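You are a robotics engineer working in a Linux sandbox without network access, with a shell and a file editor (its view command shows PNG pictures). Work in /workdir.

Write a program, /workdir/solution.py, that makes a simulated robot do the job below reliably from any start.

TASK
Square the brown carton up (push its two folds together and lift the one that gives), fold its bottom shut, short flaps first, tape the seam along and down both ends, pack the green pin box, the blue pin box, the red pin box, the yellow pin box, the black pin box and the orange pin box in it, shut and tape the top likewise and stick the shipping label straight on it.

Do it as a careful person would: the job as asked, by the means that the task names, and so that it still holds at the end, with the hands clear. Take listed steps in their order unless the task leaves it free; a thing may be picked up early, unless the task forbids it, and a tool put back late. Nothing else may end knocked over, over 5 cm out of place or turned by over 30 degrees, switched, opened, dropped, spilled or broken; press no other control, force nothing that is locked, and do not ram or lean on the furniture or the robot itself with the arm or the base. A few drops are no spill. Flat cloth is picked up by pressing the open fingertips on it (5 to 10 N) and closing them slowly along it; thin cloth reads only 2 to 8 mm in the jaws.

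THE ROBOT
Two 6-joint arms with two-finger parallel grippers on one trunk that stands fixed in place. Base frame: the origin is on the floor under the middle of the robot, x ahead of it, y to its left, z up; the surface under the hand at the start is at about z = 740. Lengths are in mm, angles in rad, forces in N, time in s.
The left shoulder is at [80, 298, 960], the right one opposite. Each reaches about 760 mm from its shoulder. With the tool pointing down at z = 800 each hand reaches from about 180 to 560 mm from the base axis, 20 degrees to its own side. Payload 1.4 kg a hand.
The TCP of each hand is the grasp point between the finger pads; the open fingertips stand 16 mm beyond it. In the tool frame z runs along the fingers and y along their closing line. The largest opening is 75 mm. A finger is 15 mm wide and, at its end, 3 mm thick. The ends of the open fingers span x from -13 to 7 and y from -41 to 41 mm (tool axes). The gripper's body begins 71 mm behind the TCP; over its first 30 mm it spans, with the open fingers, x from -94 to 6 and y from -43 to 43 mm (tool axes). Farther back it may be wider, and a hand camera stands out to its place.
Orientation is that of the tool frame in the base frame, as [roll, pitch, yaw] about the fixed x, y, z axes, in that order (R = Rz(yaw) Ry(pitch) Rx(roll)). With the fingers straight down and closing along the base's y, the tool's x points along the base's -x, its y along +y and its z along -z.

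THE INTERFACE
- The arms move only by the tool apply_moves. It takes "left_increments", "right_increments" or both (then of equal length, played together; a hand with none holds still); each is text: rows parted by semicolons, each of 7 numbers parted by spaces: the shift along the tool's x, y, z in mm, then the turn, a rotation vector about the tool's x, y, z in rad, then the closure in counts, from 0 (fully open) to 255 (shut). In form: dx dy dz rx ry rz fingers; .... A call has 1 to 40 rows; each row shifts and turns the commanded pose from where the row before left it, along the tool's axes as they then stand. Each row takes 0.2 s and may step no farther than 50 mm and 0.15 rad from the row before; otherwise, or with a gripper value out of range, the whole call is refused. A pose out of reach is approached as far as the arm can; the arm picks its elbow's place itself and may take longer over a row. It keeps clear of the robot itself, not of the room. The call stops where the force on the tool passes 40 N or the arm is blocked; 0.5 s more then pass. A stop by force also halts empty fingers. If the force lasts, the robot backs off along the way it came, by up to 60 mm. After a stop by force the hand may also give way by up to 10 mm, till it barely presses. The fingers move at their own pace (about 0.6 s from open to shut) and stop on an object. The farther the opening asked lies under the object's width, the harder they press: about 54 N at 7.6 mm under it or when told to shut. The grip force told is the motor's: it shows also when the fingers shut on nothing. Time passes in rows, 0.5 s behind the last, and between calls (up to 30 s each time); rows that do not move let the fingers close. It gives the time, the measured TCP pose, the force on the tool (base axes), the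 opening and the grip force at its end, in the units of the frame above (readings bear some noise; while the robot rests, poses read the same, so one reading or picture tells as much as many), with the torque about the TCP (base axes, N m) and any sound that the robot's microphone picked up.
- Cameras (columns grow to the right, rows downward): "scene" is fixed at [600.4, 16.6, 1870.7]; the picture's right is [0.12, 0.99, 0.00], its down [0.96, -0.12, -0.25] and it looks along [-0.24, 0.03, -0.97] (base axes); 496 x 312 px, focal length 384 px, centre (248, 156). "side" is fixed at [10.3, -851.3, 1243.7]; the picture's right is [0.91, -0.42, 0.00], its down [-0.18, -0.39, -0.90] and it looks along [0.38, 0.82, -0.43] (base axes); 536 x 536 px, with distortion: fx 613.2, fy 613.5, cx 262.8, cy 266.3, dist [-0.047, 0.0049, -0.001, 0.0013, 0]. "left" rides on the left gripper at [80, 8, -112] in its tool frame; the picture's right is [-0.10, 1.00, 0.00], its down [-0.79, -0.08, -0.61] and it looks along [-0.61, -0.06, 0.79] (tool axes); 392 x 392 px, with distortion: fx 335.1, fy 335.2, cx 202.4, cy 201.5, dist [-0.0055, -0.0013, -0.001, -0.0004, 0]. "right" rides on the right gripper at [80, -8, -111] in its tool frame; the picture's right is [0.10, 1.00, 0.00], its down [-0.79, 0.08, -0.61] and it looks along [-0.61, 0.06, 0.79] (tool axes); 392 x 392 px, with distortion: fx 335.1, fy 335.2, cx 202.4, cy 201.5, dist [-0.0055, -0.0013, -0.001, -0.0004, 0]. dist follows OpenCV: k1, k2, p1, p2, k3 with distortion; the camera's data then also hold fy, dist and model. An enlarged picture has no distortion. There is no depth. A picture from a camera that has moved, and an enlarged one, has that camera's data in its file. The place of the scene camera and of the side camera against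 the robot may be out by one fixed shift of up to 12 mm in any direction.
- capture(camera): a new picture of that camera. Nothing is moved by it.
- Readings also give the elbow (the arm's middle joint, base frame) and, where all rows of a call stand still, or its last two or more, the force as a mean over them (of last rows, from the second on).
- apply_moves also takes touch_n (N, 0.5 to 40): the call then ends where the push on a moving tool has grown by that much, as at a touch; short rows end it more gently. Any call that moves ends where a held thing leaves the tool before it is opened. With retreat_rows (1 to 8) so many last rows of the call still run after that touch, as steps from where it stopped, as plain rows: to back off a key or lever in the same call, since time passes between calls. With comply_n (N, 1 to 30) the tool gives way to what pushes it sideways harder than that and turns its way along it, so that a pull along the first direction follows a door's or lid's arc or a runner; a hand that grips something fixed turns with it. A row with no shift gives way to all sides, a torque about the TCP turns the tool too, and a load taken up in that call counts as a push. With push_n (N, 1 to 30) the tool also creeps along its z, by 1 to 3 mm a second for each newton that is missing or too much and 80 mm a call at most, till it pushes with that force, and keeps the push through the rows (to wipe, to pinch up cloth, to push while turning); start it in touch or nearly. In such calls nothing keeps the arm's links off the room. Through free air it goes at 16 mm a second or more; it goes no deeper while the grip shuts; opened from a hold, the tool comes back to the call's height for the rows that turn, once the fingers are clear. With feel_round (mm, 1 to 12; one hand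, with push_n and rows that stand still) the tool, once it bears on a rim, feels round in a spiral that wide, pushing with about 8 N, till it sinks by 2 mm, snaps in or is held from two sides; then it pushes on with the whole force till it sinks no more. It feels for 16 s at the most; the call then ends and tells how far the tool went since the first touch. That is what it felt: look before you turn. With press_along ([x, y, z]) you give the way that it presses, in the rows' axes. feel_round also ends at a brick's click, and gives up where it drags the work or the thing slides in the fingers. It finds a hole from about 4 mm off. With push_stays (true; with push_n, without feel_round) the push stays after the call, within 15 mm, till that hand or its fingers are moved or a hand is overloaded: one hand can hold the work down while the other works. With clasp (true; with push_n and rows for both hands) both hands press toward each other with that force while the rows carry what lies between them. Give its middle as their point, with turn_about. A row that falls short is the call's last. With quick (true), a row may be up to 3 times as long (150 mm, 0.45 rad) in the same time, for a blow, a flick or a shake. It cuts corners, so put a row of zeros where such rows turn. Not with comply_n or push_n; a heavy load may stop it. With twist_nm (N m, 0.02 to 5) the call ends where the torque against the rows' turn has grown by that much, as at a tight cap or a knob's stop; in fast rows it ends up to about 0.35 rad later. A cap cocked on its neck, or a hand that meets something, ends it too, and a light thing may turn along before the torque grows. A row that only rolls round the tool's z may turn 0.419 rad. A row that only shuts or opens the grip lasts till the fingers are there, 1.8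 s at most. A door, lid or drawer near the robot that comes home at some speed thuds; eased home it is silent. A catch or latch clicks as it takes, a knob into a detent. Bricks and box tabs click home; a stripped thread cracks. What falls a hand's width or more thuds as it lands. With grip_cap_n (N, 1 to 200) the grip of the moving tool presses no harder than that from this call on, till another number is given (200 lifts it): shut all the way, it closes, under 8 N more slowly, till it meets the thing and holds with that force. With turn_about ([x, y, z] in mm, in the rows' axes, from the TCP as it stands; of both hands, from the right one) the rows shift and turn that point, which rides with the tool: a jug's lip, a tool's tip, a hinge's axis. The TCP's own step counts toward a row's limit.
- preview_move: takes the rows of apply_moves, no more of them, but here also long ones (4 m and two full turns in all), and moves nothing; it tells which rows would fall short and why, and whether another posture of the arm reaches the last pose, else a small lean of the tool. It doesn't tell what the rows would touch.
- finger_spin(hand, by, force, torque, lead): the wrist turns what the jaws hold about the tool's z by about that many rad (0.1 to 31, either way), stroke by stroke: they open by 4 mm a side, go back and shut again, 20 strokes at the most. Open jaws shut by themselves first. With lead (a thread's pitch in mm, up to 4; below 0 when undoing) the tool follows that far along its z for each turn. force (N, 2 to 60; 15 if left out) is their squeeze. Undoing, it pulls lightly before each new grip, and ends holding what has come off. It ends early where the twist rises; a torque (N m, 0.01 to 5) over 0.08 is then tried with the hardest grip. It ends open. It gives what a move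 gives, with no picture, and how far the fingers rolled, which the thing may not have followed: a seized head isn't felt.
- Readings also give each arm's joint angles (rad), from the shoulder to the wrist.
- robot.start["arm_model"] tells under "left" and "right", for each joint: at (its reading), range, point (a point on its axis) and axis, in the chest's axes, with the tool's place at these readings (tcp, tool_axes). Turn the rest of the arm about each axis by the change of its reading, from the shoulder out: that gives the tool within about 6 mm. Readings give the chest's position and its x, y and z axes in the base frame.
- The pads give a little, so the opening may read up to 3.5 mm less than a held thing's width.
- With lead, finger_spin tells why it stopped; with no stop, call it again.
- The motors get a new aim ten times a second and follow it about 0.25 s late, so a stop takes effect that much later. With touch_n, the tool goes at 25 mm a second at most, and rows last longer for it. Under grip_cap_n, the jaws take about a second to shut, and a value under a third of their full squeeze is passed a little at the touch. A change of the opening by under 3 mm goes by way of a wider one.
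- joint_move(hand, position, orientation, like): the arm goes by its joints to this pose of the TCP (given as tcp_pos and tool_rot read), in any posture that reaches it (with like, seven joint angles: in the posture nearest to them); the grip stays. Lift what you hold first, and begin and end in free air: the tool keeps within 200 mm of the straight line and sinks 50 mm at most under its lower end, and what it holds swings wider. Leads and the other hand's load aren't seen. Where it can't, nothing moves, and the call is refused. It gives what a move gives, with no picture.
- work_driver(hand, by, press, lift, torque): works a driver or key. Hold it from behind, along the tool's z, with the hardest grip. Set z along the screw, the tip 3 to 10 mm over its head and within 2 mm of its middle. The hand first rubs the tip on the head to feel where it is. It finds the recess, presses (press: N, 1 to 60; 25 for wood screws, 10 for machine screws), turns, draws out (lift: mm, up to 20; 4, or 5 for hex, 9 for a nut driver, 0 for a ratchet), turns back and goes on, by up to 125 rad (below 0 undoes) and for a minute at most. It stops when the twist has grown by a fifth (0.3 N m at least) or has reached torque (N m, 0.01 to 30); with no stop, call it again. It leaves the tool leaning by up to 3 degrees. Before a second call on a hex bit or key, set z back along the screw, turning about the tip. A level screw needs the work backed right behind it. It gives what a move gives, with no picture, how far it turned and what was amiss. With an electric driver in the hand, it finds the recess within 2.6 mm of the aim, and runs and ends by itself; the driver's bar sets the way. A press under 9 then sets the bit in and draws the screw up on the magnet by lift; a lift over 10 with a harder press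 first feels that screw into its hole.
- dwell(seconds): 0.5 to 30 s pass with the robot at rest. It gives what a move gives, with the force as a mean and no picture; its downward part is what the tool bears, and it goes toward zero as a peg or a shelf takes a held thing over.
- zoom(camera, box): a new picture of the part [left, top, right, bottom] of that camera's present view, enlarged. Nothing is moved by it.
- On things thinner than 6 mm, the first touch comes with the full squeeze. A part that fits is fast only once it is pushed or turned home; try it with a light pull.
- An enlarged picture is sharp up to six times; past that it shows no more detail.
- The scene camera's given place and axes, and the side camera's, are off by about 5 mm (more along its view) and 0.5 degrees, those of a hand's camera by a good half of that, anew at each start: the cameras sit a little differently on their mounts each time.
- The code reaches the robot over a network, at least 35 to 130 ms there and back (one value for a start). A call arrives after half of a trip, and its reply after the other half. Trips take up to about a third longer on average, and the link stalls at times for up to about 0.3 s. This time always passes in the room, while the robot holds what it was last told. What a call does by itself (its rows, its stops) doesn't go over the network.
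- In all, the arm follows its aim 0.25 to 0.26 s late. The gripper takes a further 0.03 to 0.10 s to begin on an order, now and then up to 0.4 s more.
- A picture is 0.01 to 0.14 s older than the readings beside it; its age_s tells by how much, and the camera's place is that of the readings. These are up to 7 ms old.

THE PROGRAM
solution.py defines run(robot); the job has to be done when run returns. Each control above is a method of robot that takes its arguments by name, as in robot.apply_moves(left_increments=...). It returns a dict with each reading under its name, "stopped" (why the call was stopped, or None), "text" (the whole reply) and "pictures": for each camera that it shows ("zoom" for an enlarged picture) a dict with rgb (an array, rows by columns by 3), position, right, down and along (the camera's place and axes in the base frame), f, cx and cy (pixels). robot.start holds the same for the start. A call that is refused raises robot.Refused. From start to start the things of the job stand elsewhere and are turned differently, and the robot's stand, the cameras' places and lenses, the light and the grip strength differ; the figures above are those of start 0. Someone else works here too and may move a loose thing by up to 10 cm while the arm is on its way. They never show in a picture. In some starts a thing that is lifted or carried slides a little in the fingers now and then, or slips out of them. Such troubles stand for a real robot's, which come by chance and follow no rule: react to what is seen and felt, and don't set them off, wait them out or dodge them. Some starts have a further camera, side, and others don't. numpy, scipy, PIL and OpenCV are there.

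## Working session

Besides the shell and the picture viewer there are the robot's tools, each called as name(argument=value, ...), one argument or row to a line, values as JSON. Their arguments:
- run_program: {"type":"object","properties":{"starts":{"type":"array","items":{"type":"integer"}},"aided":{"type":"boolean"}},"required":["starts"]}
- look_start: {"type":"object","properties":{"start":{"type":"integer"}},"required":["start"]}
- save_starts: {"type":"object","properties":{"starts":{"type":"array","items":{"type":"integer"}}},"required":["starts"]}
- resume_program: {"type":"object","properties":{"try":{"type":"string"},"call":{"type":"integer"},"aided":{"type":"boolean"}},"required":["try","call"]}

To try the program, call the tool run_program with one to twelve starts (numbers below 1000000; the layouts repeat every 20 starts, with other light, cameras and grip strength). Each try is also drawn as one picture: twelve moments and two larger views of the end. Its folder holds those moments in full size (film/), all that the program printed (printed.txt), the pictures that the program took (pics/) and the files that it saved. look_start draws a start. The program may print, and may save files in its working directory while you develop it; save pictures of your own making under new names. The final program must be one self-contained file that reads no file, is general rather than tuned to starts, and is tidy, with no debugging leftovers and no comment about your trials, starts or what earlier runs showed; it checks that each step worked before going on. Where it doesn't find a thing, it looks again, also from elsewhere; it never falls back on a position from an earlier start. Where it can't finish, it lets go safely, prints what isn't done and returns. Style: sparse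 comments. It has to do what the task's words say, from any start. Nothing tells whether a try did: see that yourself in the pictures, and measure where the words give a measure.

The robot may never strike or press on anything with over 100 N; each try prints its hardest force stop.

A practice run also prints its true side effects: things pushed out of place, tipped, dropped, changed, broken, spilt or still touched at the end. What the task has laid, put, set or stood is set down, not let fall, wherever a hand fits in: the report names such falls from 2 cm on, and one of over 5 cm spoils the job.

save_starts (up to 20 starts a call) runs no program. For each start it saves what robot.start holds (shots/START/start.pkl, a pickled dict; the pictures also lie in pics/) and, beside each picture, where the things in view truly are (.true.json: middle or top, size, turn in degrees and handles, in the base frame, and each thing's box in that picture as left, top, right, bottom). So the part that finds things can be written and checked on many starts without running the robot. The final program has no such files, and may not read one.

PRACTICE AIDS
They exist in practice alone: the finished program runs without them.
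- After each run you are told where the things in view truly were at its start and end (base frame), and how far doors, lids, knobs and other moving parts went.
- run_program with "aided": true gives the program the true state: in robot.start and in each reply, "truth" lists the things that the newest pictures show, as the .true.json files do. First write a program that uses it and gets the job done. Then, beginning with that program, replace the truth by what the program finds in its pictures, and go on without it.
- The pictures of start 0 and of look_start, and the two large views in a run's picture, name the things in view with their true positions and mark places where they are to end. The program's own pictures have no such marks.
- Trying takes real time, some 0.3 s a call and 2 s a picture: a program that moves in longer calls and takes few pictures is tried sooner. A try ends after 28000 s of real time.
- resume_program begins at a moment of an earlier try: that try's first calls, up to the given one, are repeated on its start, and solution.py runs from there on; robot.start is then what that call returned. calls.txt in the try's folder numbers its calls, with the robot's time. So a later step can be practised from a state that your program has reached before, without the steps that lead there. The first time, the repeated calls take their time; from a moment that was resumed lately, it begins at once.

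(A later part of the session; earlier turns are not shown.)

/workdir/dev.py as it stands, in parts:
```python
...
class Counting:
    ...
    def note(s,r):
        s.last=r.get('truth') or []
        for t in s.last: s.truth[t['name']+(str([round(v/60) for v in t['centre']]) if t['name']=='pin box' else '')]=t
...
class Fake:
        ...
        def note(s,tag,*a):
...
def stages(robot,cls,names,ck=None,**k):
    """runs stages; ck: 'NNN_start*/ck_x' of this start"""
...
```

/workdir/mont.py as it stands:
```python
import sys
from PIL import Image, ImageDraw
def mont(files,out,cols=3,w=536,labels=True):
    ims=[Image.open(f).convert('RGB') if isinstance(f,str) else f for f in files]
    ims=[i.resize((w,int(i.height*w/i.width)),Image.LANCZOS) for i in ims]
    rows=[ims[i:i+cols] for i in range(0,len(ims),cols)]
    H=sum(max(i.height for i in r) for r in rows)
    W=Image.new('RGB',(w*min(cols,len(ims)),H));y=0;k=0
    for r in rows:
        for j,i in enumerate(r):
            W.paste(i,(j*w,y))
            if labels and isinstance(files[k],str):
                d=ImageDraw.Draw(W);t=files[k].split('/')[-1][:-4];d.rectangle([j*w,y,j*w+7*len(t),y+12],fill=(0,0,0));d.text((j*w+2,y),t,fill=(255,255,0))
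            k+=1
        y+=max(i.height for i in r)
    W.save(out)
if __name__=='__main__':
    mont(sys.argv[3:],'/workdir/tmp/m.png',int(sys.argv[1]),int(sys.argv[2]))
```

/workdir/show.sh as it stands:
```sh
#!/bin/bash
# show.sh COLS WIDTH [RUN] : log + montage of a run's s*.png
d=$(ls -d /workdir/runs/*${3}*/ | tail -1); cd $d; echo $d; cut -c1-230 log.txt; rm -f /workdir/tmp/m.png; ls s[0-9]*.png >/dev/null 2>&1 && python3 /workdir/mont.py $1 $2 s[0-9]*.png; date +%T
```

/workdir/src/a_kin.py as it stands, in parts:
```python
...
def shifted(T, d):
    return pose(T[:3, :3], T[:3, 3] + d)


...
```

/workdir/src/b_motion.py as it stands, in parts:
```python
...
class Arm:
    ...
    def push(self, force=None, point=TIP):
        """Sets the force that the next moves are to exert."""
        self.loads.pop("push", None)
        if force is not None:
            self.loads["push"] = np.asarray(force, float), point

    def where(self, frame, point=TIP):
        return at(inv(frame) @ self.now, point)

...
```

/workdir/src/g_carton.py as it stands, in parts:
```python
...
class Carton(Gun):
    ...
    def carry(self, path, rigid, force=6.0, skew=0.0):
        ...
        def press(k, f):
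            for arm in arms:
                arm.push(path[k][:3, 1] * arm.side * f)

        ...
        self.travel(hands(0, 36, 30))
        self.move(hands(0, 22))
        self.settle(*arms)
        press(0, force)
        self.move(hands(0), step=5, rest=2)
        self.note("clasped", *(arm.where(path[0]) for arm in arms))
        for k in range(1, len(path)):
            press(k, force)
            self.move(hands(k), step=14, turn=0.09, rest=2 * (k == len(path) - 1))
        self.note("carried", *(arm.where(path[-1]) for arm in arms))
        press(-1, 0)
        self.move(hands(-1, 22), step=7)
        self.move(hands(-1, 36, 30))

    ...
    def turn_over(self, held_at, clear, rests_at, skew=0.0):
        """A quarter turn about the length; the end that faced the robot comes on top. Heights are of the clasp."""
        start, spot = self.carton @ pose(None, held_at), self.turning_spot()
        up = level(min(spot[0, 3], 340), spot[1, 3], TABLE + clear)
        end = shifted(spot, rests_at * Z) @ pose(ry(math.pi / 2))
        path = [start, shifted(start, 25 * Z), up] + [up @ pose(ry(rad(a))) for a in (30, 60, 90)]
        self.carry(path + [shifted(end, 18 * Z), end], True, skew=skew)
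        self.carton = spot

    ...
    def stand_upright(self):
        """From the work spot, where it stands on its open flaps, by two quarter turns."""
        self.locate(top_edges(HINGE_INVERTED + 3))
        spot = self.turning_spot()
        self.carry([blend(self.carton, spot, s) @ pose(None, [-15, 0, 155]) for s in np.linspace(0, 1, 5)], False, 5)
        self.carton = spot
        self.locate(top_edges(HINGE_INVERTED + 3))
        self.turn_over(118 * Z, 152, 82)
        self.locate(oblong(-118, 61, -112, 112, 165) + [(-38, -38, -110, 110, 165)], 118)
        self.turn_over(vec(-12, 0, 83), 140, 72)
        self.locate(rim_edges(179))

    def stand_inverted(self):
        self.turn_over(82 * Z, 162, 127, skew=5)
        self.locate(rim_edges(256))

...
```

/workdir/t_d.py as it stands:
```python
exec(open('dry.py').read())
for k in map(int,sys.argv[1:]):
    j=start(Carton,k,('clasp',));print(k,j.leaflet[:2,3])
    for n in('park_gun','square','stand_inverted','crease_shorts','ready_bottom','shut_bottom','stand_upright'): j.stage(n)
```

View /workdir/tmp/m.png

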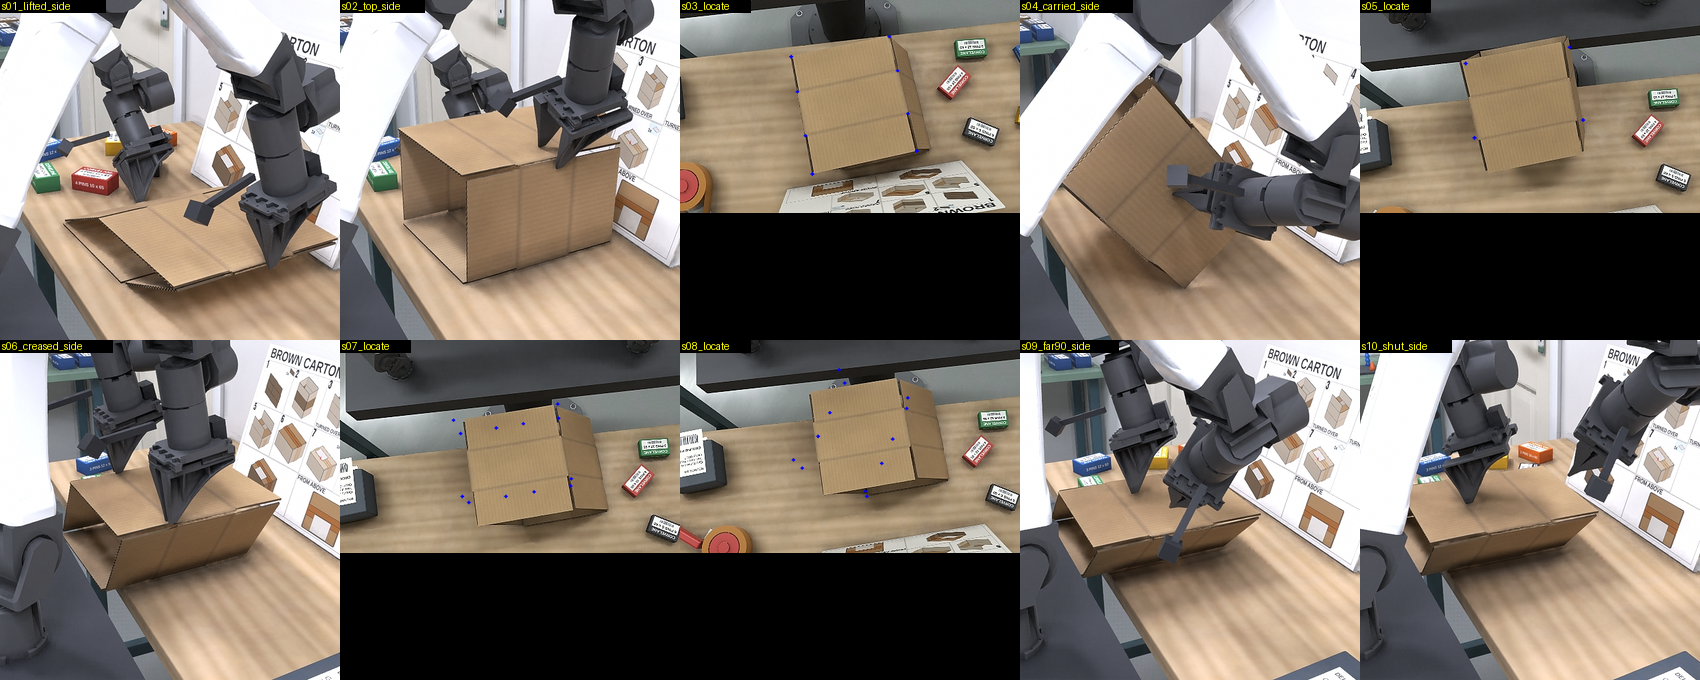

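```bash
cd /workdir && python3 - <<'E'
s=open('src/g_carton.py').read()
s=s.replace("""rest=2 * (k == len(path) - 1))
""","""rest=2 * (k == len(path) - 1))
            self.note("way", *(arm.where(path[k]) for arm in arms))
""")
open('src/g_carton.py','w').write(s)
E
cat > solution.py <<'E'
exec(open('/workdir/dev.py').read())
def run(robot):
    stages(robot,Carton,['stand_inverted'],'040_start0/ck_square',pics=('clasped','way','locate'))
E
grep -E "^[0-9]+s|CHECK|STOP" runs/040_start9/log.txt | cut -c1-170 | head -20
```

```text
CHECKPOINT calibrate call 29 t 43.1
CHECKPOINT park_gun call 49 t 86.1
93s #51 flat 0.29 <297,135,740|0.1> C[302, 130, 742] yaw-90 tilt0 gun[472, -421, 769] yaw75 tilt0
113s #61 flat 0.31 <302,93,740|-0.1> C[310, 88, 742] yaw-90 tilt0 gun[472, -421, 769] yaw75 tilt0
131s #71 squeezed -4.02 4.59 [21.8 108.3 0.1] [12.7 -273.9 3.2] [0.1 24.5 1.7] [-1.4 -26.4 0.2] 
136s #73 lifted 9.40 [21.9 108.3 0.1] [14.7 -259.4 61.9] [-0.1 25.5 0.1] [-2.4 -27.1 7.5] C[309, 90, 742] yaw-90 tilt0 backW=156 lbf=0 leftW=24 ltf=0 rbf=0 rightW=24 rtf=
145s #80 upright [22.4 109.7 -1.1] [14.7 -89.5 146.8] C[308, 88, 744] yaw-91 tilt0 backW=79 lbf=0 leftW=101 ltf=0 rbf=-0 rightW=101 rtf=-0
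150s #83 rest1 C[308, 89, 742] yaw-91 tilt0 backW=153 ftf=0 lbf=0 leftW=27 ltf=0 rightW=27 rtf=-0
162s #91 top C[308, 87, 743] yaw-91 tilt1 backW=92 btf=0 ftf=0 lbf=0 leftW=88 ltf=0 rightW=88
172s #95 over C[309, 99, 742] yaw-91 tilt0 backW=45 bbf=0 btf=0 ftf=0 leftW=135 rbf=-0 rightW=135
182s #99 locate 0.35 <303,42,740|-0.1> from <302,56,740|-0.1> C[307, 85, 742] yaw-90 tilt0 gun[472, -421, 769] yaw75 tilt0 lbf=0 leftW=72 ltf=0
CHECKPOINT square call 99 t 181.7
182s #99 clasp (27,45,0) 0.64 
182s #99 clasp (35,55,0) 0.32 
193s #103 clasped [-9.1 106.8 -2.1] [-1.3 -105.9 10.8] 
204s #111 carried [-16.1 101.8 -5.8] [-6.5 -103.7 9.8] C[324, 43, 758] yaw-88 tilt8 backW=128 btf=0 lbf=0 leftW=52 ltf=0 rbf=-0 rightW=52
212s #115 locate 0.23 <324,-21,740|1.7> from <322,-20,740|0.0> C[323, 41, 742] yaw-88 tilt0 gun[472, -421, 769] yaw75 tilt0
CHECKPOINT stand_inverted call 115 t 212.0
220s #120 shorts 40 C[323, 41, 742] yaw-88 tilt0 backW=117 bbf=0 btf=0 lbf=0 leftW=63 rbf=-0 rightW=63
222s #122 shorts 80 C[323, 41, 742] yaw-88 tilt0 backW=117 bbf=0 btf=0 lbf=0 leftW=63 rbf=-0 rightW=63
```

resume_program(
  try="040_start0",
  call=99,
  aided=true,
)

```text
start 0: the program ran to its end; ended at 197 s after 25 calls; force stops 0; side effects: pk carton front bottom is still touched; picture: runs/041_start0/film.png
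truly, at the start (base frame, mm): brown carton middle [435.0, 86.0, 742.0], turned -84.0 degrees; pin box middle [315.0, 317.0, 755.0], turned -93.0 degrees; brown carton inside top [393.0, 82.0, 823.0], turned -84.0 degrees; pin box middle [355.0, 459.0, 755.0], turned -163.0 degrees; pin box middle [396.0, 262.0, 755.0], turned -49.0 degrees; pin box middle [507.0, 438.0, 755.0], turned -114.0 degrees; pin box middle [525.0, 305.0, 755.0], turned -119.0 degrees; pin box middle [601.0, 437.0, 755.0], turned -71.0 degrees; shipping label middle [326.0, -472.0, 815.0], turned -85.0 degrees; brown carton front bottom flap middle [347.0, 78.0, 742.0], turned to 0.0 degrees (shut 90.0, open 0.0); brown carton left bottom flap middle [347.0, 108.0, 748.0], turned to 0.0 degrees (shut 90.0, open 0.0); brown carton back bottom flap middle [362.0, -81.0, 751.0], turned to 0.0 degrees (shut 90.0, open 0.0); brown carton right bottom flap middle [369.0, -111.0, 745.0], turned to -0.0 degrees (shut 90.0, open 0.0); brown carton left wall middle [432.0, 116.0, 748.0], turned to 2.0 degrees (shut 90.0, open 0.0); brown carton back wall middle [451.0, -73.0, 751.0], turned to 178.0 degrees (shut 90.0, open 0.0); brown carton right wall middle [454.0, -103.0, 745.0], turned to 2.0 degrees (shut 90.0, open 0.0)
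truly, at the end (base frame, mm): brown carton middle [271.0, -21.0, 800.0], turned -85.0 degrees; pin box middle [315.0, 317.0, 755.0], turned -93.0 degrees; brown carton inside top [273.0, -20.0, 892.0], turned -85.0 degrees; pin box middle [355.0, 459.0, 755.0], turned -163.0 degrees; pin box middle [396.0, 262.0, 755.0], turned -49.0 degrees; pin box middle [507.0, 438.0, 755.0], turned -114.0 degrees; pin box middle [525.0, 305.0, 755.0], turned -119.0 degrees; pin box middle [601.0, 437.0, 755.0], turned -71.0 degrees; shipping label middle [326.0, -472.0, 815.0], turned -85.0 degrees; label feeder middle [352.0, -469.0, 777.0], turned -85.0 degrees; brown carton right bottom flap middle [245.0, -148.0, 911.0], turned to -0.0 degrees (shut 90.0, open 0.0); brown carton right wall middle [319.0, -142.0, 871.0], turned to 80.7 degrees (shut 90.0, open 0.0); brown carton left bottom flap middle [227.0, 75.0, 912.0], turned to 0.0 degrees (shut 90.0, open 0.0)
truly, parts that move: brown carton front bottom flap turns from 90 (shut) to 0 (open) degrees: 0 at the start, 0 to 1.1 on the way, 1.1 at the end; brown carton left bottom flap turns from 90 (shut) to 0 (open) degrees: 0 at the start, 0 to 0 on the way, 0 at the end; brown carton back bottom flap turns from 90 (shut) to 0 (open) degrees: 0 at the start, 0 to 0 on the way, 0 at the end; brown carton right bottom flap turns from 90 (shut) to 0 (open) degrees: -0 at the start, -0 to -0 on the way, -0 at the end; brown carton left wall turns from 90 (shut) to 0 (open) degrees: 2 at the start, 2 to 97.9 on the way, 80.8 at the end; brown carton back wall turns from 90 (shut) to 0 (open) degrees: 178 at the start, 45 to 178 on the way, 99.2 at the end; brown carton right wall turns from 90 (shut) to 0 (open) degrees: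 2 at the start, 2 to 135 on the way, 80.7 at the end; brown carton left top flap turns from 90 (shut) to 0 (open) degrees: 0 at the start, 0 to 0 on the way, 0 at the end
```

```bash
cd /workdir && ./show.sh 5 340
```

```text
/workdir/runs/041_start0/
167s #99 clasp (35,55,0) 0.69 
167s #99 clasp (27,65,0) 0.73 
177s #106 clasped [-1.8 113.5 -0.8] [1.6 -117.3 8.5] C[440, 50, 742] yaw-84 tilt0 backW=109 lbf=0 leftW=71 ltf=0 rbf=-0 rightW=71 rtf=-0
178s #108 way [-3.9 112.8 -9.8] [-2.2 -111.6 -2.7] C[438, 25, 752] yaw-84 tilt2 backW=89 lbf=0 leftW=91 ltf=0 rbf=-0 rightW=91 rtf=-0
181s #110 way [1.4 113.2 -5.2] [-1.1 -109.9 -0.2] C[342, -19, 810] yaw-90 tilt2 backW=87 lbf=0 leftW=93 ltf=0 rbf=-0 rightW=93 rtf=-0
183s #112 way [-1.2 111.6 -8.7] [-0.8 -110.3 -1.0] C[295, -20, 820] yaw-91 tilt31 backW=87 lbf=0 leftW=93 ltf=0 rbf=-0 rightW=93 rtf=-0
185s #114 way [0.6 111.9 -9.8] [2.9 -110.1 1.4] C[281, -19, 831] yaw-90 tilt43 backW=89 lbf=0 leftW=91 ltf=0 rbf=-0 rightW=91 rtf=-0
187s #116 way [3.4 111.9 -10.3] [4.8 -110.7 1.5] C[279, -19, 831] yaw-89 tilt45 backW=90 lbf=0 leftW=90 ltf=0 rbf=-0 rightW=90 rtf=-0
188s #118 way [-9.4 111.3 -11.8] [-7.8 -110.5 -0.5] C[280, -19, 831] yaw-89 tilt49 backW=91 lbf=0 leftW=89 ltf=0 rbf=-0 rightW=89 rtf=-0
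190s #120 way [-25.5 111.9 -9.6] [-21.5 -109.9 2.2] C[281, -19, 832] yaw-89 tilt50 backW=90 lbf=0 leftW=90 ltf=0 rbf=-0 rightW=90 rtf=-0
190s #120 carried [-25.5 111.9 -9.6] [-21.5 -109.9 2.2] 
197s #124 locate 0.15 <324,-33,740|2.8> from <348,-20,740|0.0> C[271, -21, 800] yaw-85 tilt29 lbf=0 rbf=-0 rightW=81
CHECKPOINT stand_inverted call 124 t 197.3
19:44:34
```

View /workdir/tmp/m.png

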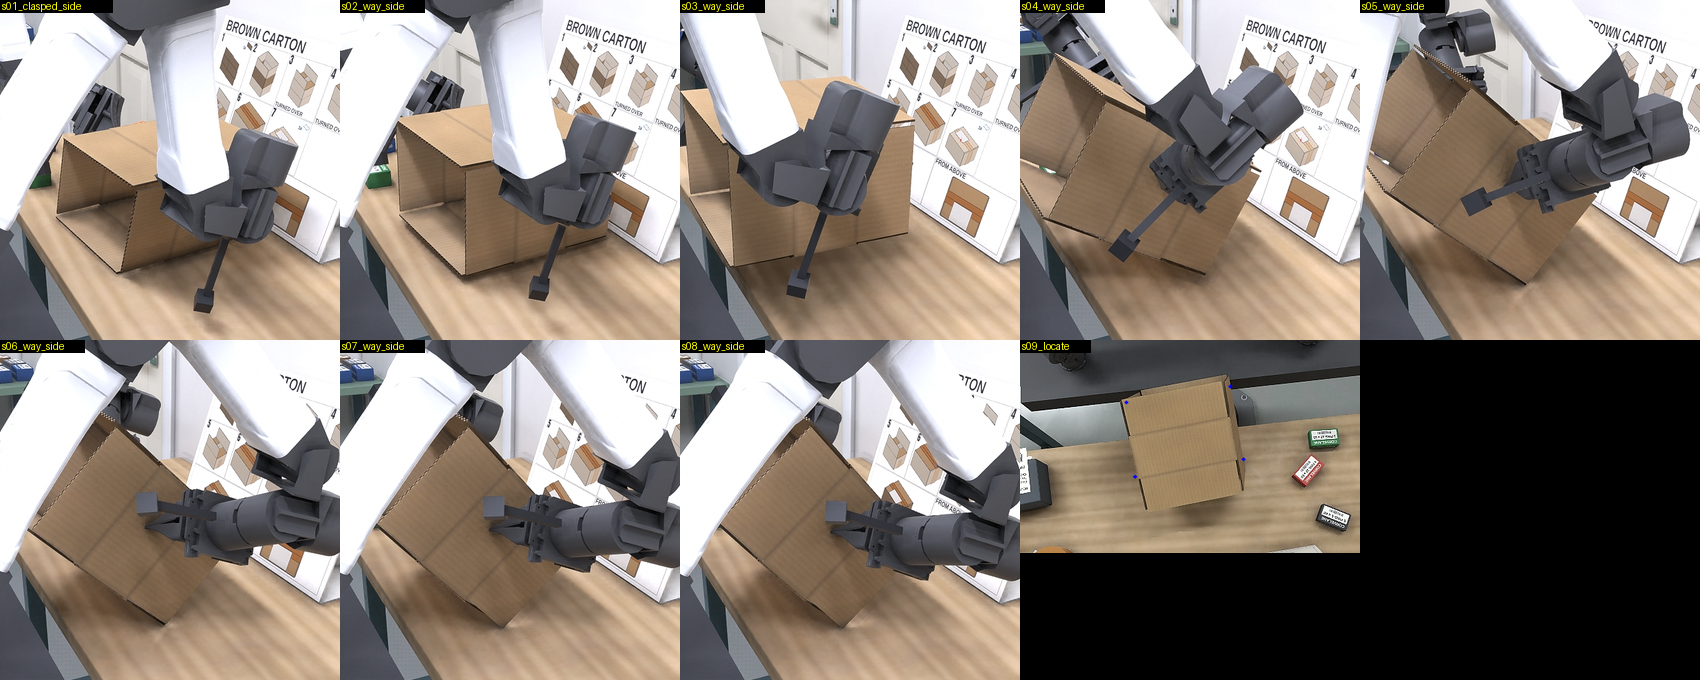

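```bash
cd /workdir && for d in runs/039_*; do echo $d $(stat -c '%y' $d/solution.py | cut -c12-19) $(stat -c '%w' $d/log.txt | cut -c12-19) $(stat -c '%y' $d/log.txt | cut -c12-19); done; ls -l --time-style=+%T runs/040_start0/*.pkl runs/040_start0/solution.py runs/040_start0/film.png runs/040_start9/ck*.pkl| cut -c24-; ps aux --sort=-%cpu | head -4 | cut -c1-150
```

```text
runs/039_start1 18:50:01 18:50:02 18:50:58
runs/039_start10 18:49:18 18:49:20 18:50:17
runs/039_start12 18:48:42 18:48:44 18:49:48
runs/039_start15 18:49:21 18:49:23 18:50:21
runs/039_start17 18:48:41 18:48:44 18:49:44
runs/039_start18 18:48:43 18:48:45 18:49:46
runs/039_start3 18:48:42 18:48:44 18:49:45
runs/039_start4 18:49:23 18:49:24 18:50:24
runs/039_start5 18:49:21 18:49:22 18:50:23
runs/039_start6 18:50:00 18:50:01 18:50:56
t  634041 19:31:03 runs/040_start0/ck_calibrate.pkl
t  634974 19:35:49 runs/040_start0/ck_crease_shorts.pkl
t  634727 19:31:49 runs/040_start0/ck_park_gun.pkl
t  634934 19:36:23 runs/040_start0/ck_ready_bottom.pkl
t  635092 19:37:13 runs/040_start0/ck_shut_bottom.pkl
t  634934 19:34:02 runs/040_start0/ck_square.pkl
t  635140 19:35:03 runs/040_start0/ck_stand_inverted.pkl
t 1593739 00:00:00 runs/040_start0/film.png
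t     312 19:30:05 runs/040_start0/solution.py
t  621850 19:35:03 runs/040_start0/v_115.pkl
t  621234 19:35:55 runs/040_start0/v_132.pkl
t  621234 19:36:23 runs/040_start0/v_142.pkl
t  621232 19:34:02 runs/040_start0/v_99.pkl
t  633506 19:31:04 runs/040_start9/ck_calibrate.pkl
t  634927 19:36:02 runs/040_start9/ck_crease_shorts.pkl
t  634187 19:31:51 runs/040_start9/ck_park_gun.pkl
t  634903 19:36:40 runs/040_start9/ck_ready_bottom.pkl
t  635067 19:37:35 runs/040_start9/ck_shut_bottom.pkl
t  634903 19:34:18 runs/040_start9/ck_square.pkl
t  635099 19:35:21 runs/040_start9/ck_stand_inverted.pkl
USER       PID %CPU %MEM    VSZ   RSS TTY      STAT START   TIME COMMAND
agent     4409  4.3  0.0   5776  3108 ?        S    19:44   0:00 bash /dev/fd/3
root         1  0.2  0.2  62412 11160 ?        S<Ll 16:47   0:28 /process_api --firecracker-init --addr 0.0.0.0:2024 --max-ws-buffer-size 32768 --bloc
```

```bash
cd /workdir
python3 - <<'E'
s=open('src/g_carton.py').read()
s=s.replace("self.turn_over(82 * Z, 162, 127, skew=5)","self.turn_over(82 * Z, 180, 126, skew=5)").replace("self.turn_over(118 * Z, 152, 82)","self.turn_over(118 * Z, 170, 81)").replace("vec(-12, 0, 83), 140, 72)","vec(-12, 0, 83), 145, 71)")
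s=s.replace("arm.push(path[k][:3, 1] * arm.side * f)","arm.push(path[k][:3, 1] * arm.side * f + 0.6 * Z * (rigid and f > 0))")
s=s.replace("path = [start, shifted(start, 25 * Z), up]","path = [start, shifted(start, 30 * Z), up]")
open('src/g_carton.py','w').write(s)
E
cat > solution.py <<'E'
exec(open('/workdir/dev.py').read())
def run(robot):
    stages(robot,Carton,['stand_inverted','crease_shorts','ready_bottom','shut_bottom'],'040_start0/ck_square',
           pics=('locate','shorts','creased','drawing','far55','far90','shut'),truths=('carried','near90'),quiet=('way',))
E
```

```text
(no output)
```

resume_program(
  try="040_start0",
  call=99,
  aided=true,
)

```text
start 0: the program ran to its end; ended at 275 s after 69 calls; force stops 0; side effects: pk carton back bottom is still touched; pk carton front bottom is still touched; picture: runs/042_start0/film.png
truly, at the start (base frame, mm): brown carton middle [435.0, 86.0, 742.0], turned -84.0 degrees; pin box middle [315.0, 317.0, 755.0], turned -93.0 degrees; brown carton inside top [393.0, 82.0, 823.0], turned -84.0 degrees; pin box middle [355.0, 459.0, 755.0], turned -163.0 degrees; pin box middle [396.0, 262.0, 755.0], turned -49.0 degrees; pin box middle [507.0, 438.0, 755.0], turned -114.0 degrees; pin box middle [525.0, 305.0, 755.0], turned -119.0 degrees; pin box middle [601.0, 437.0, 755.0], turned -71.0 degrees; shipping label middle [326.0, -472.0, 815.0], turned -85.0 degrees; brown carton front bottom flap middle [347.0, 78.0, 742.0], turned to 0.0 degrees (shut 90.0, open 0.0); brown carton left bottom flap middle [347.0, 108.0, 748.0], turned to 0.0 degrees (shut 90.0, open 0.0); brown carton back bottom flap middle [362.0, -81.0, 751.0], turned to 0.0 degrees (shut 90.0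, open 0.0); brown carton right bottom flap middle [369.0, -111.0, 745.0], turned to -0.0 degrees (shut 90.0, open 0.0); brown carton left wall middle [432.0, 116.0, 748.0], turned to 2.0 degrees (shut 90.0, open 0.0); brown carton back wall middle [451.0, -73.0, 751.0], turned to 178.0 degrees (shut 90.0, open 0.0); brown carton right wall middle [454.0, -103.0, 745.0], turned to 2.0 degrees (shut 90.0, open 0.0)
truly, at the end (base frame, mm): brown carton middle [329.0, -101.0, 869.0], turned -39.0 degrees; pin box middle [315.0, 317.0, 755.0], turned -93.0 degrees; brown carton inside top [379.0, -37.0, 911.0], turned -39.0 degrees; pin box middle [355.0, 459.0, 755.0], turned -163.0 degrees; pin box middle [396.0, 262.0, 755.0], turned -49.0 degrees; pin box middle [507.0, 438.0, 755.0], turned -114.0 degrees; pin box middle [525.0, 305.0, 755.0], turned -119.0 degrees; pin box middle [601.0, 437.0, 755.0], turned -71.0 degrees; shipping label middle [326.0, -472.0, 815.0], turned -85.0 degrees; brown carton front bottom flap middle [354.0, -69.0, 917.0], turned to 90.4 degrees (shut 90.0, open 0.0); brown carton left bottom flap middle [325.0, 4.0, 911.0], turned to 92.8 degrees (shut 90.0, open 0.0); brown carton back bottom flap middle [410.0, -9.0, 917.0], turned to 90.3 degrees (shut 90.0, open 0.0); brown carton right bottom flap middle [439.0, -82.0, 912.0], turned to 92.1 degrees (shut 90.0, open 0.0); brown carton left wall middle [295.0, 31.0, 869.0], turned to 87.6 degrees (shut 90.0, open 0.0); brown carton back wall middle [436.0, 23.0, 869.0], turned to 92.4 degrees (shut 90.0, open 0.0); brown carton right wall middle [470.0, -109.0, 869.0], turned to 87.6 degrees (shut 90.0, open 0.0)
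truly, parts that move: brown carton front bottom flap turns from 90 (shut) to 0 (open) degrees: 0 at the start, 0 to 90.4 on the way, 90.4 at the end; brown carton left bottom flap turns from 90 (shut) to 0 (open) degrees: 0 at the start, 0 to 171.7 on the way, 92.8 at the end; brown carton back bottom flap turns from 90 (shut) to 0 (open) degrees: 0 at the start, 0 to 90.4 on the way, 90.3 at the end; brown carton right bottom flap turns from 90 (shut) to 0 (open) degrees: -0 at the start, -0 to 171.3 on the way, 92.1 at the end; brown carton left wall turns from 90 (shut) to 0 (open) degrees: 2 at the start, 2 to 92 on the way, 87.6 at the end; brown carton back wall turns from 90 (shut) to 0 (open) degrees: 178 at the start, 88 to 178 on the way, 92.4 at the end; brown carton right wall turns from 90 (shut) to 0 (open) degrees: 2 at the start, 2 to 92 on the way, 87.6 at the end; brown carton left top flap turns from 90 (shut) to 0 (open) degrees: 0 at the start, 0 to 0 on the way, 0 at the end
```

```bash
cd /workdir && ./show.sh 5 340
```

```text
/workdir/runs/042_start0/
167s #99 clasp (45,60,0) 0.72 
167s #99 clasp (27,65,0) 0.74 
176s #103 clasped [2.5 113.4 1.1] [4.4 -117.0 9.5] 
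188s #111 carried [-5.8 112.7 -8.5] [-7.4 -109.5 1.8] C[258, -19, 869] yaw-90 tilt90 backW=89 lbf=0 leftW=91 ltf=0 rbf=-0 rightW=91 rtf=-0
195s #115 locate 0.56 <337,-21,740|0.1> from <348,-20,740|0.0> C[258, -19, 869] yaw-90 tilt90 lbf=0 rbf=-0 rightW=91
CHECKPOINT stand_inverted call 115 t 194.9
202s #120 shorts 40 C[258, -20, 869] yaw-90 tilt90 bbf=0 fbf=1 lbf=35 leftW=90 ltf=0 rbf=32 rightW=90 rtf=-0
204s #122 shorts 80 C[258, -20, 869] yaw-90 tilt90 bbf=0 fbf=1 lbf=77 leftW=90 ltf=0 rbf=75 rightW=90 rtf=-0
   STOP 126 stopped in row 4 (right hand): the held thing left the tool; the commanded pose is now the
   STOP 127 stopped in row 3 (left hand): the held thing left the tool; the commanded pose is now the 
212s #128 creased 7.50 7.60 C[257, -21, 869] yaw-89 tilt90 backW=91 fbf=1 lbf=172 leftW=89 ltf=0 rbf=171 rightW=89 rtf=-0
CHECKPOINT crease_shorts call 130 t 215.1
220s #134 locate 0.50 <336,-23,740|-0.5> from <337,-21,740|0.1> C[257, -21, 869] yaw-89 tilt90 rightW=88
220s #134 clasp (81.50,0,50) 1.00 
228s #139 drawing 2.80 C[257, -18, 869] yaw-90 tilt90 backW=92 bbf=1 btf=0 fbf=1 lbf=93 leftW=88 rbf=92 rightW=88
240s #146 locate 0.49 <382,-45,740|49.8> from <385,-50,740|52.0> C[331, -107, 869] yaw-38 tilt90 fbf=1
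CHECKPOINT ready_bottom call 146 t 240.2
252s #153 pinch 2.50 
256s #156 far55 C[327, -103, 869] yaw-40 tilt88 backW=92 bbf=50 fbf=1 ftf=-6 lbf=93 leftW=88 rbf=92 rightW=88
263s #160 far90 C[326, -104, 869] yaw-39 tilt90 backW=92 bbf=90 fbf=2 ftf=-1 lbf=93 leftW=88 rbf=92 rightW=88
271s #165 near90 [20.6 20.7 182.5] [-25.3 -64.0 181.5] C[326, -105, 869] yaw-39 tilt90 backW=92 bbf=90 fbf=90 lbf=93 leftW=88 rbf=92 rightW=88
275s #168 shut [-1.8 21.5 182.4] C[329, -101, 869] yaw-39 tilt90 backW=92 bbf=90 fbf=90 lbf=93 leftW=88 rbf=92 rightW=88
CHECKPOINT shut_bottom call 168 t 274.8
19:49:13
```

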